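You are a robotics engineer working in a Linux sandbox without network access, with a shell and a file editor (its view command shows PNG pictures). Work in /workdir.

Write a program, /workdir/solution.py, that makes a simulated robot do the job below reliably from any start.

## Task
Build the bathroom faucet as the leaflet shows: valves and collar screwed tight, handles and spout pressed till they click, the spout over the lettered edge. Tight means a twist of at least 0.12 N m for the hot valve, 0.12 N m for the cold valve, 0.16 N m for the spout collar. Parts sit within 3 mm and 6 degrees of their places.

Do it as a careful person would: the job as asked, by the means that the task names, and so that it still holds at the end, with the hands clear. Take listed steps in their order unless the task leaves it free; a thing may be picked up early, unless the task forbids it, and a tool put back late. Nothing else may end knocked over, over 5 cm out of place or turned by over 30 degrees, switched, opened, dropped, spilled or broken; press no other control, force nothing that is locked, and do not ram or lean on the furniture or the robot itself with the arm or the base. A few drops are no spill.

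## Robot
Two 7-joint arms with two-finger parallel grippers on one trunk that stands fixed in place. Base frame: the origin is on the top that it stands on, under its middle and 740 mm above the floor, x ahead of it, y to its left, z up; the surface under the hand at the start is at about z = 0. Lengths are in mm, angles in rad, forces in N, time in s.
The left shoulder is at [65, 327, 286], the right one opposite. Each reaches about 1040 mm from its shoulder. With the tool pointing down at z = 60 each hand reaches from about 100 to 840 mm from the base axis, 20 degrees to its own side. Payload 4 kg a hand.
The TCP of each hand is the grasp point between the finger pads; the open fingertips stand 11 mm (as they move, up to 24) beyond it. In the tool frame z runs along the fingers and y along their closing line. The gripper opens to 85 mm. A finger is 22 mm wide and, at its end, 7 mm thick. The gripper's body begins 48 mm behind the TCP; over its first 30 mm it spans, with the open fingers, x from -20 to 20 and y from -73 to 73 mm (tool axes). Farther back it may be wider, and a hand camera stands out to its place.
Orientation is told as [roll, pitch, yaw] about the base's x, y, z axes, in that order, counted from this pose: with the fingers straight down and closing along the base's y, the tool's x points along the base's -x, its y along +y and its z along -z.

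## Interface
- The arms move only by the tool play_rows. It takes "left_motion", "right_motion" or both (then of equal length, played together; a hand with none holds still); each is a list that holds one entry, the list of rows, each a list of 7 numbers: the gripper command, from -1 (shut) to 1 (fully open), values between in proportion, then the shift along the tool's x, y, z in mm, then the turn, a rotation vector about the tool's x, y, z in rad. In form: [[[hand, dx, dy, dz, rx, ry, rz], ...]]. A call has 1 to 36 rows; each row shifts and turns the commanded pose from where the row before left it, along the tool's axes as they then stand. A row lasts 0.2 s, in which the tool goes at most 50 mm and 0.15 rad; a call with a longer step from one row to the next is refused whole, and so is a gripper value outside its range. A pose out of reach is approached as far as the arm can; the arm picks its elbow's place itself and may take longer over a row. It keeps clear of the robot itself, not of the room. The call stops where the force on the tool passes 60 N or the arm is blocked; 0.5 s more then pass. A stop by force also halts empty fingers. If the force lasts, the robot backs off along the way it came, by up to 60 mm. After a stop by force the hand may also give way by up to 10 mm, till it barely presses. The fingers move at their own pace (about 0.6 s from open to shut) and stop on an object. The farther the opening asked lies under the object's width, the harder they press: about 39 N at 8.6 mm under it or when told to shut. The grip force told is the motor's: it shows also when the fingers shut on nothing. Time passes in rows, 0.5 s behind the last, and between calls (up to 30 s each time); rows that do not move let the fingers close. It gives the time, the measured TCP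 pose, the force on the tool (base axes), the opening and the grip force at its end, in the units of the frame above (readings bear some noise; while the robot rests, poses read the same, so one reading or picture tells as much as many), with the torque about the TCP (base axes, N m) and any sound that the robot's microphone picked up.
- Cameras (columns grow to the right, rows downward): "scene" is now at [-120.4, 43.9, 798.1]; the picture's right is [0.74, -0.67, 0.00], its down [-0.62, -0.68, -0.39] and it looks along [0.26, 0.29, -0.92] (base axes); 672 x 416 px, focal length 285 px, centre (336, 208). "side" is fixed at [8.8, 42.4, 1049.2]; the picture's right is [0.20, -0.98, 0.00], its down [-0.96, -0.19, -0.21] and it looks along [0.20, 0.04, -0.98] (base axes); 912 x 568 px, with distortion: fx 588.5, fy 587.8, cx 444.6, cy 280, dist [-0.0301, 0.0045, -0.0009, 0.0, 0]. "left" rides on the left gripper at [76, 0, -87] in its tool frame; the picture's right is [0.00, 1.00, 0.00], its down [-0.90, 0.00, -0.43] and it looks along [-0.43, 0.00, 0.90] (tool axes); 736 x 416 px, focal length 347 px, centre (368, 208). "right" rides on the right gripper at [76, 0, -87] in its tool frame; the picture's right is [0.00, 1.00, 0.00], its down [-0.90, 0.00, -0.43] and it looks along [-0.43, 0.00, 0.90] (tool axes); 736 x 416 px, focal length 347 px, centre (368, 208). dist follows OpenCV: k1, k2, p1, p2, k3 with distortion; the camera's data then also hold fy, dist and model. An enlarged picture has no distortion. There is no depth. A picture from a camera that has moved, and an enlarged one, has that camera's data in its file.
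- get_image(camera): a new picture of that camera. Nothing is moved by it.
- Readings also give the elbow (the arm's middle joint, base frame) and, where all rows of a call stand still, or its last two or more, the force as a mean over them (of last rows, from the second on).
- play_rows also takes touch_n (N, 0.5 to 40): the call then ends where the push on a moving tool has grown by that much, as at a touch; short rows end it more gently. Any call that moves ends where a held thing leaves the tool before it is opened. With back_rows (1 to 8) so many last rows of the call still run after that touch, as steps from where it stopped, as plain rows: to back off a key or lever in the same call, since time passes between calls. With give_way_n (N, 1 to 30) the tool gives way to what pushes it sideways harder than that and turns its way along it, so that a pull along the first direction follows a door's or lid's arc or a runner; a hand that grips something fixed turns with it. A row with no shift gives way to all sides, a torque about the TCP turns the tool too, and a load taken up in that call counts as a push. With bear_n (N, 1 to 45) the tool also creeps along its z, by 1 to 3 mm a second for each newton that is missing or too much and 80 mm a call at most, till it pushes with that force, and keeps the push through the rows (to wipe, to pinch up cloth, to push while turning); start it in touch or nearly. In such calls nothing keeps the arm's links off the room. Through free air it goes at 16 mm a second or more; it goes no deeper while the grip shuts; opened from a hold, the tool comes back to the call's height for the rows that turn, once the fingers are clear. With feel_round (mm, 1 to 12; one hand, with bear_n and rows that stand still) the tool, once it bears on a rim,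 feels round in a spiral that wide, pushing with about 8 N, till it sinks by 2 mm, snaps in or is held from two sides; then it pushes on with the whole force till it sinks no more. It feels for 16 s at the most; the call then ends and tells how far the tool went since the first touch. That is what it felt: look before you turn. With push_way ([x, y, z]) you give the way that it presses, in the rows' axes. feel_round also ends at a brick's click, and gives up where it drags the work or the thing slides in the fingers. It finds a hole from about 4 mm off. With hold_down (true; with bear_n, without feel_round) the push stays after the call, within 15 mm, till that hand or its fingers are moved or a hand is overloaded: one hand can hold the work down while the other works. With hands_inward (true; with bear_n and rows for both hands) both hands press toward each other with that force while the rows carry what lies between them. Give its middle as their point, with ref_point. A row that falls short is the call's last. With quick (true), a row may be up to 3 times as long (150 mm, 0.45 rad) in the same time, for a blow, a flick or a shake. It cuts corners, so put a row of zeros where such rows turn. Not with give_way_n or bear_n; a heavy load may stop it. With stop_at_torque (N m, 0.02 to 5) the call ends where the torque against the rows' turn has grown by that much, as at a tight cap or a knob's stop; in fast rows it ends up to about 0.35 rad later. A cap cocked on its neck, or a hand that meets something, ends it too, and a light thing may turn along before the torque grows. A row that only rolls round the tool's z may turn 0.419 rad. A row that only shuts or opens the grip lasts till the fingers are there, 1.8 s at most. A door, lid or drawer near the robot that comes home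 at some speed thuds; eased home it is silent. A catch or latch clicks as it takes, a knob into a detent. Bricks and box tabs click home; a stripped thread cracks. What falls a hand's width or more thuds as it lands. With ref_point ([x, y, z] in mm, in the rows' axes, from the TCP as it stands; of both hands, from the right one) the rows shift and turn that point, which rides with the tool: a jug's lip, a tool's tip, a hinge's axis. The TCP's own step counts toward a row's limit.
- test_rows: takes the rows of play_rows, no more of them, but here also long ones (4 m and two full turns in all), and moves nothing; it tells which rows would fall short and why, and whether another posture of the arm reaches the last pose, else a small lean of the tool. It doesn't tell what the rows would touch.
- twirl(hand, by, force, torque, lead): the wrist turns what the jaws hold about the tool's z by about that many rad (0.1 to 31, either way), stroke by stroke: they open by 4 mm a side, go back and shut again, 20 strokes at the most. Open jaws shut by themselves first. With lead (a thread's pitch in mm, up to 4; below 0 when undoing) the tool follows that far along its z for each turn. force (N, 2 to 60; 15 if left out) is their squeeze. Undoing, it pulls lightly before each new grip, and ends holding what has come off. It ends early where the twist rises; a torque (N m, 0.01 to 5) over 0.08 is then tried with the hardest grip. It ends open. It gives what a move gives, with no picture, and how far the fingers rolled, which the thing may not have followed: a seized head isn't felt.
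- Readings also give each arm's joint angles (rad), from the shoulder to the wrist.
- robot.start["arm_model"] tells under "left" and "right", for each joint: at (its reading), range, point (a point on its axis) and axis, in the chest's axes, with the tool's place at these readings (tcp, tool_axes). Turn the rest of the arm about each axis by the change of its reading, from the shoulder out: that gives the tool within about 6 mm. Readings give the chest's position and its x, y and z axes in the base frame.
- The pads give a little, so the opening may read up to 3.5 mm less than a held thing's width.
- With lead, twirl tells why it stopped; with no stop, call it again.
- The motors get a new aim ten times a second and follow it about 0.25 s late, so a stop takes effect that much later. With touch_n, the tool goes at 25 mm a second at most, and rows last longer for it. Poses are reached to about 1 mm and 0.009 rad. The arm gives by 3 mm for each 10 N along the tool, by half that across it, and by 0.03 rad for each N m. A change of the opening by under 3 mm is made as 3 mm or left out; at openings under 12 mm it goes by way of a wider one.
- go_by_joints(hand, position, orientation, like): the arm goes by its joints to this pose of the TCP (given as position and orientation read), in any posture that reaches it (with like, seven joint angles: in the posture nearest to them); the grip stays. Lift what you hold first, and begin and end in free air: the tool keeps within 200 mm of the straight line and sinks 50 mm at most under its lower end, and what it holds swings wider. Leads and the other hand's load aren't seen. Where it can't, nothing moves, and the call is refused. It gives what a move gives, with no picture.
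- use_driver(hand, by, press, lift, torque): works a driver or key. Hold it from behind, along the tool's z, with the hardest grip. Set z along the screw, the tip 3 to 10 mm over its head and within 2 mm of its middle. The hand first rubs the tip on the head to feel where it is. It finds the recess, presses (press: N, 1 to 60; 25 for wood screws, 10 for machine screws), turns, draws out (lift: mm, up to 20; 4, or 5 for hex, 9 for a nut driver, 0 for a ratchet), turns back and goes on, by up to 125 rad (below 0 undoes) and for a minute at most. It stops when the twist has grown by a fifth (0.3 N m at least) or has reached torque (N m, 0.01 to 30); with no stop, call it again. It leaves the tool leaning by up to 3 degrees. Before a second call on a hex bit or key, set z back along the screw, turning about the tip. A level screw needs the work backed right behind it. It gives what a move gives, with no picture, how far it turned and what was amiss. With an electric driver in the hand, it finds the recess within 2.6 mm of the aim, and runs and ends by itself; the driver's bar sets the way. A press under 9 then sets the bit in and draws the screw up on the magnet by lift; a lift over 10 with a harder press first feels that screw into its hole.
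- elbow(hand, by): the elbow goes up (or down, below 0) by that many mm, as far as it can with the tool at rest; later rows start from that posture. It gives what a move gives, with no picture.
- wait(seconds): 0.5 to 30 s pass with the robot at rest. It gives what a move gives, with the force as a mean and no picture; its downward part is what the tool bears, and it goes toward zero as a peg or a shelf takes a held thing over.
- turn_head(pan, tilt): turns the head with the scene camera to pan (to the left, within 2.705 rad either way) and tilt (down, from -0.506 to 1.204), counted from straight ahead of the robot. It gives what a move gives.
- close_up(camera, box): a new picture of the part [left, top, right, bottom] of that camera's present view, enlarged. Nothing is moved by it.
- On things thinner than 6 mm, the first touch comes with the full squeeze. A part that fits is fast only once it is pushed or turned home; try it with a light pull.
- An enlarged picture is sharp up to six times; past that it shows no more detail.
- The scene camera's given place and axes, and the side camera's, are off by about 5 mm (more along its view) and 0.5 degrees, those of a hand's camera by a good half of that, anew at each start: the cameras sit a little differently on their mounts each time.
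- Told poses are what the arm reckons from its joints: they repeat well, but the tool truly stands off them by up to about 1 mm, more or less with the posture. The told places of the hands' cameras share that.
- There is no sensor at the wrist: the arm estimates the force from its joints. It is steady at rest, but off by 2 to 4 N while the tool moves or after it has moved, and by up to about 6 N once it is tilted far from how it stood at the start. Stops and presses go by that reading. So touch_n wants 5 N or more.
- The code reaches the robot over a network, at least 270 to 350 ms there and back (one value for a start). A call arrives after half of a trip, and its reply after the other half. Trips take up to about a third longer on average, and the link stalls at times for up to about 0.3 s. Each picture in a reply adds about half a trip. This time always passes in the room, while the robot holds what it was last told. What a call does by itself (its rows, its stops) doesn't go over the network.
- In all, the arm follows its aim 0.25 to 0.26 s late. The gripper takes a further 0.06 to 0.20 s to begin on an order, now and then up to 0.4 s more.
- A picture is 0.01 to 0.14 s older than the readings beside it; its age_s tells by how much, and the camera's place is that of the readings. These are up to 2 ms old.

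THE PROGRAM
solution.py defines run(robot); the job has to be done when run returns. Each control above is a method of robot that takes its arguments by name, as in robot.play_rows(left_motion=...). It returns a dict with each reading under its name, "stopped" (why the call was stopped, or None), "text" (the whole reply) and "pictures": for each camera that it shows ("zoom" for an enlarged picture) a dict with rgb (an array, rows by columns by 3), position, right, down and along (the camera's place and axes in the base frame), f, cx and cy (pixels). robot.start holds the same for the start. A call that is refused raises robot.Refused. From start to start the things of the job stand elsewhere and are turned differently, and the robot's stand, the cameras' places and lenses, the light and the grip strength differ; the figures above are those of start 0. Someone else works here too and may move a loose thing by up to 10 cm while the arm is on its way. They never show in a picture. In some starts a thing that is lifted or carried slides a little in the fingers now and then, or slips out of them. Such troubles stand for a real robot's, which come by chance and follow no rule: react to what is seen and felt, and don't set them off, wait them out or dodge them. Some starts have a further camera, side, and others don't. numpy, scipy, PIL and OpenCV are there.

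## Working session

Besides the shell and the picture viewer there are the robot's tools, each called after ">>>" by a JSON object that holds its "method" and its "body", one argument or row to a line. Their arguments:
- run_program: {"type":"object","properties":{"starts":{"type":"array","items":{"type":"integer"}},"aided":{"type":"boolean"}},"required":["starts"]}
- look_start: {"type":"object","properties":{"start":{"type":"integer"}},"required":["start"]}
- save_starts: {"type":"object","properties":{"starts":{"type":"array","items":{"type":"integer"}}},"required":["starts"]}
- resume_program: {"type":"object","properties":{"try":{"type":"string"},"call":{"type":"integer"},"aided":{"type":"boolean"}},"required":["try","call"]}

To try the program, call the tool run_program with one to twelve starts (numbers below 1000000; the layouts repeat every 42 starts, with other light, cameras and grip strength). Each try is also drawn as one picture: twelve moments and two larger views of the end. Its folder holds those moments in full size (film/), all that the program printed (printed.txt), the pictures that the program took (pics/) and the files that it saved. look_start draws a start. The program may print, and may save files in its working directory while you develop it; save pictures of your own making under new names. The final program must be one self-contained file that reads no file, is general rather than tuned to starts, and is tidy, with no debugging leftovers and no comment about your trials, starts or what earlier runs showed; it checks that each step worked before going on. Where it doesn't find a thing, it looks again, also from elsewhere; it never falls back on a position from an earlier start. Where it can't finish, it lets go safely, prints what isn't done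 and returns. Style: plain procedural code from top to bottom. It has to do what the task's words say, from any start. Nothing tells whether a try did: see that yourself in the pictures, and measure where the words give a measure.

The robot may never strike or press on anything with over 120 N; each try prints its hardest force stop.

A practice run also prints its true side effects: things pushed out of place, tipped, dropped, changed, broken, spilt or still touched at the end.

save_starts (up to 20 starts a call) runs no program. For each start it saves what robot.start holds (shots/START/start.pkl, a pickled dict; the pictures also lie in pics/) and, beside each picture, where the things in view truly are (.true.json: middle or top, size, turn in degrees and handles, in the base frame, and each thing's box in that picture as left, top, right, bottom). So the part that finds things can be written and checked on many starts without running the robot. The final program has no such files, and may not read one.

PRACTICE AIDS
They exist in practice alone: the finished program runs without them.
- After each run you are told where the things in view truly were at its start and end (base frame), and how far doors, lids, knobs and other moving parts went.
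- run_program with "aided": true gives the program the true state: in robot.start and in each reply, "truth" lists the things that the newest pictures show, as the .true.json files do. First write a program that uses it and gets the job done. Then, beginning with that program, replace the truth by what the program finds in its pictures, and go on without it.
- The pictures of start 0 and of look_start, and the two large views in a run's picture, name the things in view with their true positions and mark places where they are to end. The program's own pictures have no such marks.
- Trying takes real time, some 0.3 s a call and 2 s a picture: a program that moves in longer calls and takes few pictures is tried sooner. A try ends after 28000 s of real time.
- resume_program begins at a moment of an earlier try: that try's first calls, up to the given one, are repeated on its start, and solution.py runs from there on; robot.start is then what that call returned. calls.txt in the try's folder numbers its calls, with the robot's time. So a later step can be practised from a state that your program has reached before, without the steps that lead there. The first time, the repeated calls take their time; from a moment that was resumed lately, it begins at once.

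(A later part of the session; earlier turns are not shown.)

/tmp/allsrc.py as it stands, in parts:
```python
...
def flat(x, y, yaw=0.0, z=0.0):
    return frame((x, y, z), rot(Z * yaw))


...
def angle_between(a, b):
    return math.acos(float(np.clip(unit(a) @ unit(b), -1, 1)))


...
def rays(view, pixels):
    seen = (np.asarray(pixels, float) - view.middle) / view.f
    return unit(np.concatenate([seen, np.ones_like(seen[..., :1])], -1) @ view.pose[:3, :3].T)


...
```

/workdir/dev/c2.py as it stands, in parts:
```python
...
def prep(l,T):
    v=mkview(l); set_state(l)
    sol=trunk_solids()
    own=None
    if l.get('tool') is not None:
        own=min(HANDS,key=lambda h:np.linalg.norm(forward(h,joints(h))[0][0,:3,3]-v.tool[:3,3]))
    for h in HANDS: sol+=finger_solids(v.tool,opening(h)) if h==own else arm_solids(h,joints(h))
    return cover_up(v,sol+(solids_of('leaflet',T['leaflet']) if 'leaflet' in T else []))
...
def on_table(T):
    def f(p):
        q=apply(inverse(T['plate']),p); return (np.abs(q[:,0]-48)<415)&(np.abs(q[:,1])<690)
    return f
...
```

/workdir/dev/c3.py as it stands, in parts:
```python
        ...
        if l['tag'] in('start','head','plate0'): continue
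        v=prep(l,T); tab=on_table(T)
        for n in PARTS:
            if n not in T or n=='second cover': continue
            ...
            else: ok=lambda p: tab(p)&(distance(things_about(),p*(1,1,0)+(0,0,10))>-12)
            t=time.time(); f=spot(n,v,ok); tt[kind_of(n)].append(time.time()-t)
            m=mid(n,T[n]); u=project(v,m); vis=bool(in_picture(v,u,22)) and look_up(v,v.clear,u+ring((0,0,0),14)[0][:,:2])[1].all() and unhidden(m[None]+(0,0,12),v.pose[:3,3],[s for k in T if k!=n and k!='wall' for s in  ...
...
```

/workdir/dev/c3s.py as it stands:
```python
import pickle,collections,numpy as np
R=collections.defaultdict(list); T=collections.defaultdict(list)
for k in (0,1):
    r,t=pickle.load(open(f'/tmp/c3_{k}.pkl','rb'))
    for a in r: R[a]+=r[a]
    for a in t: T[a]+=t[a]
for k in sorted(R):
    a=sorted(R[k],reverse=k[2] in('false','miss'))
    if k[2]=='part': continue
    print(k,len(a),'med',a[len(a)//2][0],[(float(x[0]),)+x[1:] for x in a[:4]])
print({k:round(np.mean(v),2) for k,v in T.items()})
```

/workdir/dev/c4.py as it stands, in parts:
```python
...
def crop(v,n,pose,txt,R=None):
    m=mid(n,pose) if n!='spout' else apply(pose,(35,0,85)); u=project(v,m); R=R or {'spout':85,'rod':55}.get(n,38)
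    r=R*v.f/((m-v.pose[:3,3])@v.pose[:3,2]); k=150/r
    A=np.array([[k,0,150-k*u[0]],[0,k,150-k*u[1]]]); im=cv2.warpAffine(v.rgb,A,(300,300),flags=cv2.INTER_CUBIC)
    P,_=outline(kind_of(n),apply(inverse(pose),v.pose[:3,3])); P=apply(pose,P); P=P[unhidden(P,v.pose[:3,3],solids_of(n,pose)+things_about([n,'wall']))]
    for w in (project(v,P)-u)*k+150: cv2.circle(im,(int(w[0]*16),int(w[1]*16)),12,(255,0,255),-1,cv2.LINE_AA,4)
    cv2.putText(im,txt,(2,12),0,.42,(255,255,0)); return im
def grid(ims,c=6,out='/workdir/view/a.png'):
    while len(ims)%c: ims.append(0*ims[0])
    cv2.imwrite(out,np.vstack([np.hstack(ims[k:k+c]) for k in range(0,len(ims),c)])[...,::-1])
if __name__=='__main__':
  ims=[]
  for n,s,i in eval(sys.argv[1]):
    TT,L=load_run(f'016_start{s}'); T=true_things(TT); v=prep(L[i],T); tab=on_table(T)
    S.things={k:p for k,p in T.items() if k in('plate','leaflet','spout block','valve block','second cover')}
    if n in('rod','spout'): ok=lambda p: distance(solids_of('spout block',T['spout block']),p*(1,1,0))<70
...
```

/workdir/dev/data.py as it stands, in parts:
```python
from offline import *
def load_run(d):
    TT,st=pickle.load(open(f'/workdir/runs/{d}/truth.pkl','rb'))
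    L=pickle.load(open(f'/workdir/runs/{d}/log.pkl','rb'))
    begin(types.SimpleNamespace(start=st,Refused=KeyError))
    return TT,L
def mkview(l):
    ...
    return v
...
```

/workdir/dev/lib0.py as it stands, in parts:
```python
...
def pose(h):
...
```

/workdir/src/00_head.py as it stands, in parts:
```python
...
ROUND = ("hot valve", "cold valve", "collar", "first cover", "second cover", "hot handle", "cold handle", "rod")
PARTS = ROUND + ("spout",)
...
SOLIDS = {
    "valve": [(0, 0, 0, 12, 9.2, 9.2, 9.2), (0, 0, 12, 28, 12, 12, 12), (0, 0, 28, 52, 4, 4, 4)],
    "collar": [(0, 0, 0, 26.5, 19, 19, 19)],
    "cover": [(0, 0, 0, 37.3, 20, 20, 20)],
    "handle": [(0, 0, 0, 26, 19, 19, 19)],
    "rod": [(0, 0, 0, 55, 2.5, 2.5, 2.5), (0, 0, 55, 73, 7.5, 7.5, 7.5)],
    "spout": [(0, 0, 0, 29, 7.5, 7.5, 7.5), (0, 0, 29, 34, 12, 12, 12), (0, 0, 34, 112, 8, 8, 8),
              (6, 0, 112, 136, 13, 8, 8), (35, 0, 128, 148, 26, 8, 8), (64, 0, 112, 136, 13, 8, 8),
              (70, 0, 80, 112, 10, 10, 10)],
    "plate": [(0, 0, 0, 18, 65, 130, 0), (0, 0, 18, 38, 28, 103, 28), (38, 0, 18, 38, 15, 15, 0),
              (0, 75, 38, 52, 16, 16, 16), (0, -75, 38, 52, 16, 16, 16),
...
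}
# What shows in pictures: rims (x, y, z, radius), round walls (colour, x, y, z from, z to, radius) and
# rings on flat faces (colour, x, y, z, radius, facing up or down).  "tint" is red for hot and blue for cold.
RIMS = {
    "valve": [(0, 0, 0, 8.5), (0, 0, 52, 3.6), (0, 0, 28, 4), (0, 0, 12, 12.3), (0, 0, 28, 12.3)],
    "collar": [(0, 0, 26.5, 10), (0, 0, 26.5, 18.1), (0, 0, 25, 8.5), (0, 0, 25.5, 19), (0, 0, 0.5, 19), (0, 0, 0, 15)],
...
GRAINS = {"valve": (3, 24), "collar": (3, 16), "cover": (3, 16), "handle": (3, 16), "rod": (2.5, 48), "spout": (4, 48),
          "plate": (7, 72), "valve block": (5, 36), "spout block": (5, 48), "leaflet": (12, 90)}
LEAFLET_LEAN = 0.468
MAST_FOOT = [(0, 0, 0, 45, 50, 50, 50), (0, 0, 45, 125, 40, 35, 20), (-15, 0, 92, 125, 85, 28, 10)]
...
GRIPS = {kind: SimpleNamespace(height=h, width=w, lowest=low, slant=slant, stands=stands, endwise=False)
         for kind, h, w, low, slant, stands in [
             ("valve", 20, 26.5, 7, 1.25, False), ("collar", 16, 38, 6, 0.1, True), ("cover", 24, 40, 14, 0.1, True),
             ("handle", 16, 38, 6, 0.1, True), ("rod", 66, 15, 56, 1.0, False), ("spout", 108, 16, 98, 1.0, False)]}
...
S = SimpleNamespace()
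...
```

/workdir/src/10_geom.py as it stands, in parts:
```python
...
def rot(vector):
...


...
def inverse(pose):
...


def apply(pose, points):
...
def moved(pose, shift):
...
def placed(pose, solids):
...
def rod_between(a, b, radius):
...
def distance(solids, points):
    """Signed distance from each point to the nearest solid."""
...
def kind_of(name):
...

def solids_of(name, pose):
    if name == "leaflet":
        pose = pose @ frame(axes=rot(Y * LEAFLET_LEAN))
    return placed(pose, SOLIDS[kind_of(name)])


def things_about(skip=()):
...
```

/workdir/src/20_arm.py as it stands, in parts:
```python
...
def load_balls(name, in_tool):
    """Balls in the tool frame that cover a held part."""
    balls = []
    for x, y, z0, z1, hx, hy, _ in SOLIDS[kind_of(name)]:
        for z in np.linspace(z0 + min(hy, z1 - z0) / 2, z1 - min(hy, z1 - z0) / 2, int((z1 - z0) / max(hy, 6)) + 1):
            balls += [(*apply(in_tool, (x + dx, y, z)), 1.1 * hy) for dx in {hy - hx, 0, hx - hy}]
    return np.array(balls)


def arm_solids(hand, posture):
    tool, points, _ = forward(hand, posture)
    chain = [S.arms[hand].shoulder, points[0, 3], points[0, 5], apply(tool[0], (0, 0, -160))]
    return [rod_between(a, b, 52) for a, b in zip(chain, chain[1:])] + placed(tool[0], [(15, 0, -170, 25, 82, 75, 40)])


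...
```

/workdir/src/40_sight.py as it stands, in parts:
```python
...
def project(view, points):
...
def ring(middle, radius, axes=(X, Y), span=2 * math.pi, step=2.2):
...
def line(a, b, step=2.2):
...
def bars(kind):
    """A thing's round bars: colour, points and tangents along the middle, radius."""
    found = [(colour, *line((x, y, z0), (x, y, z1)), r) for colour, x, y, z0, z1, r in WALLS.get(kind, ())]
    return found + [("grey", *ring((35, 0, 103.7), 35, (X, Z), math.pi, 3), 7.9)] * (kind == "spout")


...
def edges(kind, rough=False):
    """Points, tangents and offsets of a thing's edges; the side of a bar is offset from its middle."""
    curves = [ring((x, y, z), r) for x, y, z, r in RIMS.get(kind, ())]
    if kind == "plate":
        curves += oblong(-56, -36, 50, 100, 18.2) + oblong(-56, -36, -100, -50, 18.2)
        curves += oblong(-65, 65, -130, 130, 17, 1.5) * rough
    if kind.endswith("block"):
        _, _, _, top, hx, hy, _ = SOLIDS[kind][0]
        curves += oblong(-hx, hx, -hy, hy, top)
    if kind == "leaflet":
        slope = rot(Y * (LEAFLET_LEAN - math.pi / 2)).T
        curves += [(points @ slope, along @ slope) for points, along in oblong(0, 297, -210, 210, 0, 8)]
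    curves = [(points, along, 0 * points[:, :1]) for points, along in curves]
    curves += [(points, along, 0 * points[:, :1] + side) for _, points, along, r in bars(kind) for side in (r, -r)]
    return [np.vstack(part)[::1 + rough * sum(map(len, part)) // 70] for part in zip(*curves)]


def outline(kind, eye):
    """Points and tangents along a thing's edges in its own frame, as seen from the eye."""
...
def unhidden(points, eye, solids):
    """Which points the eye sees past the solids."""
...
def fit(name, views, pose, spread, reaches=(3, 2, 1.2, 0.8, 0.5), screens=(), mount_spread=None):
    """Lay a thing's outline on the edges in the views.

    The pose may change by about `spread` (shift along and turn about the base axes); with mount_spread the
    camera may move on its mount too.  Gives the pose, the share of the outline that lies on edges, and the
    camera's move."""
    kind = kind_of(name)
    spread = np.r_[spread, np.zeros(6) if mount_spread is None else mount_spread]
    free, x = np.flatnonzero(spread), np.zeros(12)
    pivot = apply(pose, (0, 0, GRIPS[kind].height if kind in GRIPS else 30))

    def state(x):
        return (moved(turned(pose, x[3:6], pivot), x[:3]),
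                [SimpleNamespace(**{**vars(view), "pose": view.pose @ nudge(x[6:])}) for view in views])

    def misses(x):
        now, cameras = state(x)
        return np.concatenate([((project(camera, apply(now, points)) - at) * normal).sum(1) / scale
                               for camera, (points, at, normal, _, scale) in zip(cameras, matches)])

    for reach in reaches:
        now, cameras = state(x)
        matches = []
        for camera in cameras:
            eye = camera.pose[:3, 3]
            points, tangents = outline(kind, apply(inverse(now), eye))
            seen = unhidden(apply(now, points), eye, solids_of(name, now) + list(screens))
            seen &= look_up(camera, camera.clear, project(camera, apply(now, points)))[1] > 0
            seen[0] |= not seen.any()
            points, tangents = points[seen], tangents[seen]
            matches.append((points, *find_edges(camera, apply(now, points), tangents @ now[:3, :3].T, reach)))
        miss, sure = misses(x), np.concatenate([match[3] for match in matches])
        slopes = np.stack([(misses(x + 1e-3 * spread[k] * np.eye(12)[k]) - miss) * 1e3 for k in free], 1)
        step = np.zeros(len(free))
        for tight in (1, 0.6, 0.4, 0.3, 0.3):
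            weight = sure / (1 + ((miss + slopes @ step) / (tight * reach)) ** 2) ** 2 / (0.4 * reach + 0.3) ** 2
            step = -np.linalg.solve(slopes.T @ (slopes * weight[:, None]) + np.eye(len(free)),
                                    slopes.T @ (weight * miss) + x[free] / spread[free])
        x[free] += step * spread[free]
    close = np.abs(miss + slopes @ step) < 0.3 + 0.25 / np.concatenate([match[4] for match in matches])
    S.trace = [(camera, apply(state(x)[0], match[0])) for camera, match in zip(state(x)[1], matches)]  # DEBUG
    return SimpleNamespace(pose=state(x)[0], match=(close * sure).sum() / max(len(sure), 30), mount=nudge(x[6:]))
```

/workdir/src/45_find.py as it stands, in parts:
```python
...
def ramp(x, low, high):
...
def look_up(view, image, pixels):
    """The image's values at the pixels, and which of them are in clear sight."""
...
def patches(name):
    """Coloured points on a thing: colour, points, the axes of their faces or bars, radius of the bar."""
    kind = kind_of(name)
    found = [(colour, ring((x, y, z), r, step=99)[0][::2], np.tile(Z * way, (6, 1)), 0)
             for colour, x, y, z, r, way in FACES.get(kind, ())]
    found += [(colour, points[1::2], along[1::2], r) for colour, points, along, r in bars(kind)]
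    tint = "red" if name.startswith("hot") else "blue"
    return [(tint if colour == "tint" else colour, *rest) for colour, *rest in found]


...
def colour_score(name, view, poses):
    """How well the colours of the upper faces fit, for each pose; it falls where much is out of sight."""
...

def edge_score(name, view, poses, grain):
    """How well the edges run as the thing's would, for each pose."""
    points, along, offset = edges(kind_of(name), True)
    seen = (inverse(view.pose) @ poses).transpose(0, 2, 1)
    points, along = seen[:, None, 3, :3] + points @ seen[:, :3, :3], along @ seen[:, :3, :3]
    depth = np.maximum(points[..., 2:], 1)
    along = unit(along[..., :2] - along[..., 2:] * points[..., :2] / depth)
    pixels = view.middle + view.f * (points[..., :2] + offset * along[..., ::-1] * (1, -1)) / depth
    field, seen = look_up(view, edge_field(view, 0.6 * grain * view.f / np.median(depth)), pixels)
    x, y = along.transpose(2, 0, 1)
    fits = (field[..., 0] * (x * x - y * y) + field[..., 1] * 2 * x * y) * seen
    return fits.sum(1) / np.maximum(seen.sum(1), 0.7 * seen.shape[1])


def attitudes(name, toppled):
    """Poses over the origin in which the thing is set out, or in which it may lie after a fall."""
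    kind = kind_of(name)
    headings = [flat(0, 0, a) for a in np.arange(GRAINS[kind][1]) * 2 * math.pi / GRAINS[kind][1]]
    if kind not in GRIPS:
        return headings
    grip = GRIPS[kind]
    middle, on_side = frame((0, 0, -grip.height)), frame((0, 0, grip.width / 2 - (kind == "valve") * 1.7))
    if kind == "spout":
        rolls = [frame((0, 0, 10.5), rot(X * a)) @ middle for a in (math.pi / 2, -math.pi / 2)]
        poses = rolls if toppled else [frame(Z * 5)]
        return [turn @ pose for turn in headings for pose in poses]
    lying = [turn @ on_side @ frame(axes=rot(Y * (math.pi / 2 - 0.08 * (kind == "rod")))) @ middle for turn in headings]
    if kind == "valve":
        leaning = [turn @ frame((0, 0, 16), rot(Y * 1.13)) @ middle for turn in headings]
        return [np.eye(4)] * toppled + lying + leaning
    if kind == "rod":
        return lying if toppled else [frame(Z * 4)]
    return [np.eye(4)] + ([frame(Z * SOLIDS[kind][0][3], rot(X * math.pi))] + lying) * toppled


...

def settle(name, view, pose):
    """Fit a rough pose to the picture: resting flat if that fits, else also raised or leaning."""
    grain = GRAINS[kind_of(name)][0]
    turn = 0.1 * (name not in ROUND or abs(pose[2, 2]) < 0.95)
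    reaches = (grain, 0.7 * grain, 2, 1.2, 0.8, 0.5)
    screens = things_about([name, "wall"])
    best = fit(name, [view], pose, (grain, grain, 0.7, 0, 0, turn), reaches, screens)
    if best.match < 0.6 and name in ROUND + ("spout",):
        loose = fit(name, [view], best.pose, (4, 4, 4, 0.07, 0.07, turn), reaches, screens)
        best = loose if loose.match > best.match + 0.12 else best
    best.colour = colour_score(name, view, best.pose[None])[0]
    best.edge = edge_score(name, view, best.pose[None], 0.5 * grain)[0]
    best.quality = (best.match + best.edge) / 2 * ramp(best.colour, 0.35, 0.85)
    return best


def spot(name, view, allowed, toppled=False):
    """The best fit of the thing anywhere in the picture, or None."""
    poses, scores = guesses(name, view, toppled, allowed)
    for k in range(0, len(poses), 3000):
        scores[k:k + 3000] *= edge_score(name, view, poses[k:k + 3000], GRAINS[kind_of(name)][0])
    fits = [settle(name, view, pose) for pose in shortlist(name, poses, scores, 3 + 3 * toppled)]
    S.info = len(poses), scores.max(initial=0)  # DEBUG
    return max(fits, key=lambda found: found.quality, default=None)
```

View /workdir/view/a.png

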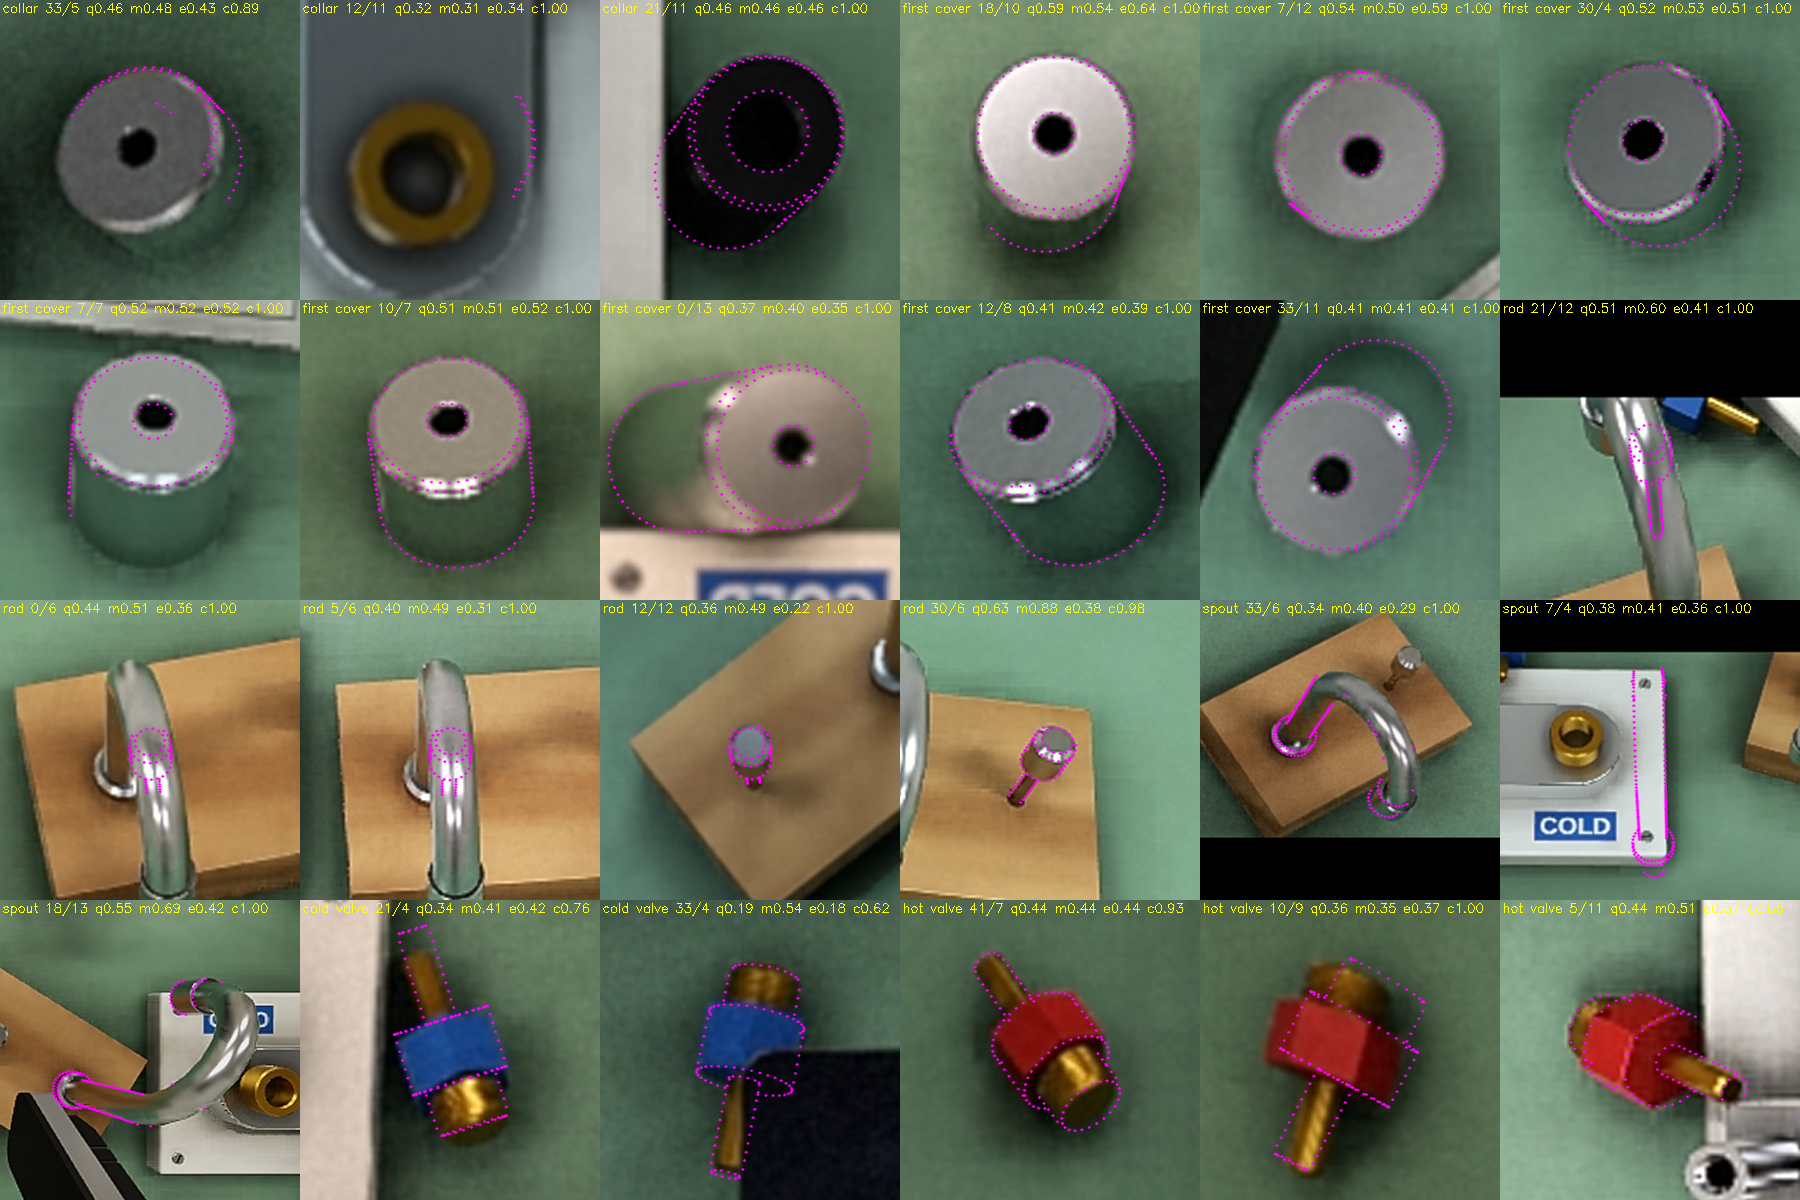

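```bash
cd /workdir && python3 - <<'EOF'
p='src/00_head.py'; s=open(p).read()
old=s[s.index('    "spout": [(0, 0, 0, 29, 7.5'):s.index('    "plate": [(0, 0, 0, 18')]
s=s.replace(old,'''    "spout": [(0, 0, 0, 29, 7.7, 7.7, 7.7), (0, 0, 29, 35.8, 12, 12, 12), (0, 0, 35.8, 104, 7.9, 7.9, 7.9),
              (70, 0, 89, 105.7, 9.5, 9.5, 9.5)],
''')
s=s.replace('"valve": [(0, 0, 0, 8.5), (0, 0, 52, 3.6), (0, 0, 28, 4), (0, 0, 12, 12.3), (0, 0, 28, 12.3)],','"valve": [(0, 0, 0, 8.5), (0, 0, 52, 3.6), (0, 0, 28, 4), (0, 0, 12, 9.2)],')
s=s.replace('(0, 0, 12, 28, 12, 12, 12)','(0, 0, 12, 28, 11.9, 11.9, 11.9)')
s=s.replace('LEAFLET_LEAN = 0.468','LEAFLET_LEAN, HEX_CORNER, BEND_MIDDLE, BEND_RADIUS = 0.468, 13.4, (35, 0, 103.7), 35')
open(p,'w').write(s)
p='src/10_geom.py'; s=open(p).read()
s=s.replace('''    return placed(pose, SOLIDS[kind_of(name)])
''','''    bend = [apply(pose, BEND_MIDDLE + BEND_RADIUS * (X * math.cos(a) + Z * math.sin(a)))
            for a in np.linspace(0, math.pi, 8) if name == "spout"]
    return placed(pose, SOLIDS[kind_of(name)]) + [rod_between(a, b, 7.3) for a, b in zip(bend, bend[1:])]
''')
open(p,'w').write(s)
p='src/20_arm.py'; s=open(p).read()
old=s[s.index('    balls = []\n    for x, y, z0'):s.index('def arm_solids')]
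s=s.replace(old,'''    return np.array([(*apply(pose, (0, 0, z)), 1.1 * r) for pose, (_, _, half, r) in solids_of(name, in_tool)
                     for z in np.linspace(-1, 1, int(2 * half / max(r, 6)) + 2) * max(half - 0.6 * r, 0)])


''')
open(p,'w').write(s)
p='src/40_sight.py'; s=open(p).read()
s=s.replace("ring((35, 0, 103.7), 35, (X, Z), math.pi, 3)","ring(BEND_MIDDLE, BEND_RADIUS, (X, Z), math.pi, 3)")
s=s.replace('''    if kind.endswith("block"):
        _, _, _, top''','''    if kind == "valve":
        corners = [rot(Z * k * math.pi / 3) @ X * HEX_CORNER for k in range(6)]
        curves += [line(corners[k - 1] + Z * z, corners[k] + Z * z, 3) for k in range(6) for z in (12, 28)]
        curves += [line(corner + Z * 12, corner + Z * 28, 3) for corner in corners]
    if kind.endswith("block"):
        _, _, _, top''')
s=s.replace('''for _, points, along, r in bars(kind) for side in (r, -r)]''','''for colour, points, along, r in bars(kind)
               for side in (r, -r) if (kind, colour) != ("valve", "tint")]''')
old=s[s.index("            points, tangents = outline(kind, apply"):s.index("            seen[0] |=")]
s=s.replace(old,'''            points, tangents = outline(kind, apply(inverse(now), eye))
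            at = apply(now, points)
            seen = unhidden(at, eye, solids_of(name, now))
            whole += seen.sum()
            seen &= unhidden(at, eye, screens) & (look_up(camera, camera.clear, project(camera, at))[1] > 0)
''')
s=s.replace("        matches = []\n","        matches, whole = [], 0\n")
s=s.replace("match=(close * sure).sum() / max(len(sure), 30), mount","match=(close * sure).sum() / max(len(sure), 0.6 * whole),\n                           mount")
open(p,'w').write(s)

p='src/45_find.py'; s=open(p).read()
s=s.replace('''def edge_score(name, view, poses, grain):
    """How well the edges run as the thing's would, for each pose."""
    points, along, offset = edges(kind_of(name), True)
''','''def edge_score(name, view, poses, grain, curves=None):
    """How well the edges run as the thing's would, for each pose."""
    points, along, offset = curves or edges(kind_of(name), True)
''')
old=s[s.index('def settle'):s.index('def spot')]
s=s.replace(old,'''def shown_edges(name, view, pose):
    """The edges that the thing does not hide by itself at this pose."""
    kind, eye = kind_of(name), view.pose[:3, 3]
    if kind == "plate":
        return edges(kind, True)
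    seen = np.flatnonzero(unhidden(apply(pose, outline(kind, apply(inverse(pose), eye))[0]), eye, solids_of(name, pose)))
    return [part[seen[::1 + len(seen) // 110]] for part in edges(kind)]


def shake(name, view, pose, spread, grain, colours=True):
    """Improve a rough pose by trying many near it, ever closer; gives the pose and its score."""
    curves, pivot = shown_edges(name, view, pose), middle_of(name, pose)
    mean, spread = np.zeros(6), np.array(spread, float)
    for blur in (1.3, 1, 0.8, 0.6, 0.5):
        steps = mean + spread * S.random.normal(size=(150, 6)) * (np.arange(150) > 0)[:, None]
        poses = np.tile(np.eye(4), (len(steps), 1, 1))
        poses[:, :3, :3] = Rotation.from_rotvec(steps[:, 3:]).as_matrix()
        poses[:, :3, 3] = pivot + steps[:, :3]
        poses = poses @ moved(pose, -pivot)
        scores = edge_score(name, view, poses, blur * grain, curves)
        if colours:
            scores *= colour_score(name, view, poses)
        best = steps[np.argsort(-scores)[:10]]
        mean, spread = best.mean(0), 0.7 * best.std(0) + 0.25 * spread
    return poses[scores.argmax()], scores.max()


def settle(name, view, pose):
    """Fit a rough pose to the picture: resting flat if that fits, else also raised or leaning."""
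    grain = GRAINS[kind_of(name)][0]
    turn = (name not in ROUND or "valve" in name or abs(pose[2, 2]) < 0.95) * 3 / GRAINS[kind_of(name)][1]
    screens, fits = things_about([name, "wall"]), []
    for rise, tilt in [(0, 0), (4, 0.1)][:1 + (name in PARTS)]:
        spread = np.array([grain, grain, rise + 0.5, tilt, tilt, turn])
        found = fit(name, [view], shake(name, view, pose, spread, grain)[0], spread, (0.6 * grain, 1.2, 0.8, 0.5), screens)
        found.colour = colour_score(name, view, found.pose[None])[0]
        found.edge = edge_score(name, view, found.pose[None], 0.5 * grain, shown_edges(name, view, found.pose))[0]
        found.quality = (found.match + found.edge) / 2 * ramp(found.colour, 0.35, 0.85) - 0.7 * tilt
        fits.append(found)
        if found.quality > 0.55:
            break
    return max(fits, key=lambda found: found.quality)


''')
open(p,'w').write(s)
p='src/10_geom.py'; s=open(p).read()
s=s.replace('''def solids_of(''','''def middle_of(name, pose):
    return apply(pose, MIDDLES.get(kind_of(name), (0, 0, 20)))


def solids_of(''')
open(p,'w').write(s)
p='src/00_head.py'; s=open(p).read()
s=s.replace('''# What shows in pictures''','''MIDDLES = {"collar": (0, 0, 13), "handle": (0, 0, 13), "rod": (0, 0, 55), "spout": (25, 0, 90)}
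# What shows in pictures''')
open(p,'w').write(s)
p='src/40_sight.py'; s=open(p).read()
s=s.replace("    pivot = apply(pose, (0, 0, GRIPS[kind].height if kind in GRIPS else 30))","    pivot = middle_of(name, pose)")
open(p,'w').write(s)
p='dev/c3.py'; s=open(p).read()
old=s[s.index("            S.things={k:p"):s.index("            t=time.time()")]
s=s.replace(old,"            v,ok=setup(n,l,T)\n")
s=s.replace("        v=prep(l,T); tab=on_table(T)\n","")
open(p,'w').write(s)
p='dev/c2.py'; s=open(p).read()
s=s.replace("if __name__","""def setup(n,l,T):
    v=l.get('v') or l.setdefault('v',prep(l,T)); tab=on_table(T)
    S.things={k:p for k,p in T.items() if k in('plate','leaflet','spout block','valve block')}
    if n=='rod':
        S.things['spout']=T['spout']
        return v,lambda p: (distance(solids_of('spout block',T['spout block']),p*(1,1,0))<0)&(np.linalg.norm((p-T['spout'][:3,3])[:,:2],axis=1)>55)
    if n=='spout': return v,lambda p: distance(solids_of('spout block',T['spout block']),p*(1,1,0))<50
    o=[s for k in T if k!=n and k in PARTS and ('cover' in k or n!='first cover') for s in solids_of(k,T[k])]
    return v,lambda p: tab(p)&(distance(o,p*(1,1,0)+(0,0,10))>(25 if 'cover' in n else 5))
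if __name__""")
open(p,'w').write(s)
p='dev/c4.py'; s=open(p).read()
old=s[s.index("; v=prep(L[i],T)"):s.index("    f=spot")]
s=s.replace(old,"; v,ok=setup(n,L[i],T)\n")
open(p,'w').write(s)
EOF
cd dev && export OMP_NUM_THREADS=1 OPENBLAS_NUM_THREADS=1 && (python3 c3.py 0 & python3 c3.py 1; wait) && python3 c3s.py
```

```text
('collar', 'hand', 'false') 29 med 0.08 [(0.21, '18', 11, 340, 0), (0.19, '12', 11, 303, 0), (0.18, '33', 11, 253, 0), (0.18, '18', 13, 310, 0)]
('collar', 'hand', 'good') 21 med 0.65 [(0.54, '21', 11, 7, 0), (0.58, '30', 11, 5, 0), (0.59, '12', 9, 4, 0), (0.6, '21', 10, 2, 0)]
('collar', 'tile', 'false') 39 med 0 [(0.31, '7', 5, 14, 23), (0.2, '30', 8, 783, 0), (0.17, '33', 5, 423, 0), (0.15, '10', 8, 734, 0)]
('collar', 'tile', 'good') 14 med 0.69 [(0.54, '10', 4, 15, 0), (0.55, '10', 5, 15, 0), (0.6, '21', 7, 2, 0), (0.6, '21', 8, 2, 0)]
('cover', 'hand', 'false') 37 med 0.26 [(0.36, '37', 13, 404, 15), (0.36, '30', 12, 561, 4), (0.34, '21', 13, 531, 0), (0.33, '18', 9, 124, 0)]
('cover', 'hand', 'good') 14 med 0.57 [(0.47, '0', 13, 3, 0), (0.49, '33', 11, 2, 0), (0.51, '7', 11, 2, 0), (0.53, '21', 10, 5, 0)]
('cover', 'tile', 'false') 42 med 0.23 [(0.41, '30', 5, 24, 0), (0.29, '18', 8, 123, 0), (0.28, '7', 4, 311, 18), (0.26, '7', 5, 163, 0)]
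('cover', 'tile', 'good') 18 med 0.53 [(0.47, '12', 7, 10, 0), (0.47, '12', 8, 10, 0), (0.5, '21', 8, 4, 0), (0.5, '33', 8, 8, 0)]
('cover', 'tile', 'miss') 2 med 0.58 [(0.59, '5', 5, 8, 22), (0.58, '5', 4, 7, 20)]
('handle', 'hand', 'false') 68 med 0 [(0.3, '18', 9, 253, 12), (0.29, '37', 9, 486, 0), (0.28, '30', 11, 236, 0), (0.26, '21', 9, 226, 7)]
('handle', 'hand', 'good') 33 med 0.78 [(0.61, '7', 13, 2, 0), (0.68, '33', 12, 2, 0), (0.68, '7', 11, 2, 0), (0.69, '12', 10, 3, 0)]
('handle', 'tile', 'false') 89 med 0.07 [(0.25, '7', 5, 236, 13), (0.19, '12', 7, 182, 0), (0.18, '18', 8, 239, 0), (0.18, '18', 4, 240, 0)]
('handle', 'tile', 'good') 36 med 0.76 [(0.67, '33', 5, 9, 0), (0.69, '33', 4, 9, 0), (0.7, '7', 3, 5, 0), (0.7, '7', 4, 5, 0)]
('rod', 'hand', 'false') 40 med 0 [(0.0, '7', 13, 999, 0), (0.0, '7', 11, 999, 0), (0.0, '7', 10, 999, 0), (0.0, '7', 9, 999, 0)]
('rod', 'hand', 'miss') 13 med 0 [(0.0, '7', 12, 999, 0), (0.0, '5', 13, 999, 0), (0.0, '5', 12, 999, 0), (0.0, '37', 12, 999, 0)]
('rod', 'tile', 'false') 41 med 0 [(0.0, '7', 8, 999, 0), (0.0, '7', 7, 999, 0), (0.0, '7', 5, 999, 0), (0.0, '5', 8, 999, 0)]
('rod', 'tile', 'good') 2 med 0.5 [(0.5, '41', 3, 3, 0), (0.5, '41', 6, 3, 0)]
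('rod', 'tile', 'miss') 23 med 0 [(0.0, '7', 6, 999, 0), (0.0, '7', 4, 999, 0), (0.0, '7', 3, 999, 0), (0.0, '5', 7, 999, 0)]
('spout', 'hand', 'false') 43 med 0 [(0.35, '12', 12, 3, 104), (0.31, '5', 13, 94, 84), (0.25, '12', 11, 59, 143), (0.25, '0', 13, 57, 120)]
('spout', 'hand', 'good') 6 med 0.58 [(0.54, '18', 11, 5, 2), (0.55, '7', 12, 9, 1), (0.56, '10', 12, 6, 2), (0.58, '18', 13, 2, 0)]
('spout', 'hand', 'miss') 2 med 0.38 [(0.44, '33', 12, 26, 166), (0.38, '5', 12, 11, 96)]
('spout', 'tile', 'false') 32 med 0 [(0.29, '12', 3, 139, 162), (0.27, '41', 7, 32, 120), (0.22, '12', 4, 31, 14), (0.22, '0', 3, 47, 65)]
('spout', 'tile', 'good') 27 med 0.53 [(0.43, '0', 6, 16, 7), (0.43, '0', 7, 7, 4), (0.43, '5', 4, 5, 4), (0.46, '5', 3, 5, 4)]
('spout', 'tile', 'miss') 1 med 0.13 [(0.13, '33', 7, 51, 180)]
('valve', 'hand', 'false') 69 med 0 [(0.36, '5', 9, 14, 25), (0.36, '37', 9, 11, 28), (0.3, '21', 13, 4, 130), (0.29, '21', 12, 16, 35)]
('valve', 'hand', 'good') 27 med 0.49 [(0.3, '7', 11, 11, 16), (0.35, '7', 11, 3, 3), (0.39, '5', 12, 1, 16), (0.41, '5', 11, 3, 13)]
('valve', 'hand', 'miss') 5 med 0.34 [(0.45, '12', 11, 6, 25), (0.37, '7', 12, 4, 21), (0.34, '21', 9, 7, 26), (0.29, '10', 11, 7, 21)]
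('valve', 'tile', 'false') 94 med 0 [(0.39, '33', 5, 10, 25), (0.17, '21', 7, 228, 154), (0.17, '18', 5, 169, 139), (0.16, '5', 8, 160, 131)]
('valve', 'tile', 'good') 28 med 0.49 [(0.36, '5', 7, 4, 13), (0.39, '10', 3, 17, 13), (0.42, '10', 4, 14, 1), (0.44, '7', 7, 10, 1)]
('valve', 'tile', 'miss') 4 med 0.35 [(0.38, '33', 4, 10, 25), (0.38, '21', 7, 6, 25), (0.35, '21', 4, 6, 25), (0.31, '21', 3, 6, 25)]
{'valve': np.float64(0.16), 'collar': np.float64(0.11), 'cover': np.float64(0.23), 'handle': np.float64(0.07), 'rod': np.float64(0.03), 'spout': np.float64(0.25)}
```

```bash
cd /workdir && python3 - <<'EOF'
p='src/45_find.py'; s=open(p).read()
old=s[s.index('        leaning = [turn'):s.index('    if kind == "rod":\n        return lying')]
s=s.replace(old,'''        return [flat(0, 0, a) for a in (0, 0.35, 0.7)] * toppled + lying
''')
s=s.replace("[(0, 0), (4, 0.1)]","[(0, 0), (4, 0.2)]").replace("- 0.7 * tilt","- 0.4 * tilt")
open(p,'w').write(s)
p='dev/c2.py'; s=open(p).read()
s=s.replace("T['spout block']),p*(1,1,0))<0)","T['spout block']),p*(1,1,0)+(0,0,15))<0)")
open(p,'w').write(s)
EOF
cat > dev/c5.py <<'EOF'
from c4 import *
N={'valve cover':'first cover','hot faucet handle':'hot handle','cold faucet handle':'cold handle','spout collar':'collar','plug rod':'rod','faucet spout':'spout'}
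ims=[]
for s in (8,19,26):
    TT,L=load_run(f'019_start{s}'); T=L[-1]['things']
    for l in L:
        if not l['tag'].startswith('near'): continue
        n=N.get(l['tag'][5:],l['tag'][5:])
        if 'valve' in n and s!=8: continue
        v=prep(l,T); S.things={k:p for k,p in T.items() if k in('plate','leaflet','spout block','valve block')}
        c=v.pose[:3,3]+rays(v,np.array(v.rgb.shape[1::-1])/2)*(v.pose[2,3]-15)/-rays(v,np.array(v.rgb.shape[1::-1])/2)[2]
        t=time.time(); f=spot(n,v,lambda p: np.linalg.norm((p-c)[:,:2],axis=1)<100,True)
        if f: ims.append(crop(v,n,f.pose,f'{s} q{f.quality:.2f} m{f.match:.2f} e{f.edge:.2f} c{f.colour:.2f} t{np.degrees(angle_between(f.pose[:3,2],Z)):.0f} {time.time()-t:.1f}s',R={'spout':90,'rod':60}.get(n,32)))
grid(ims,7)
EOF
cd dev && python3 c5.py
```

```text
(no output)
```

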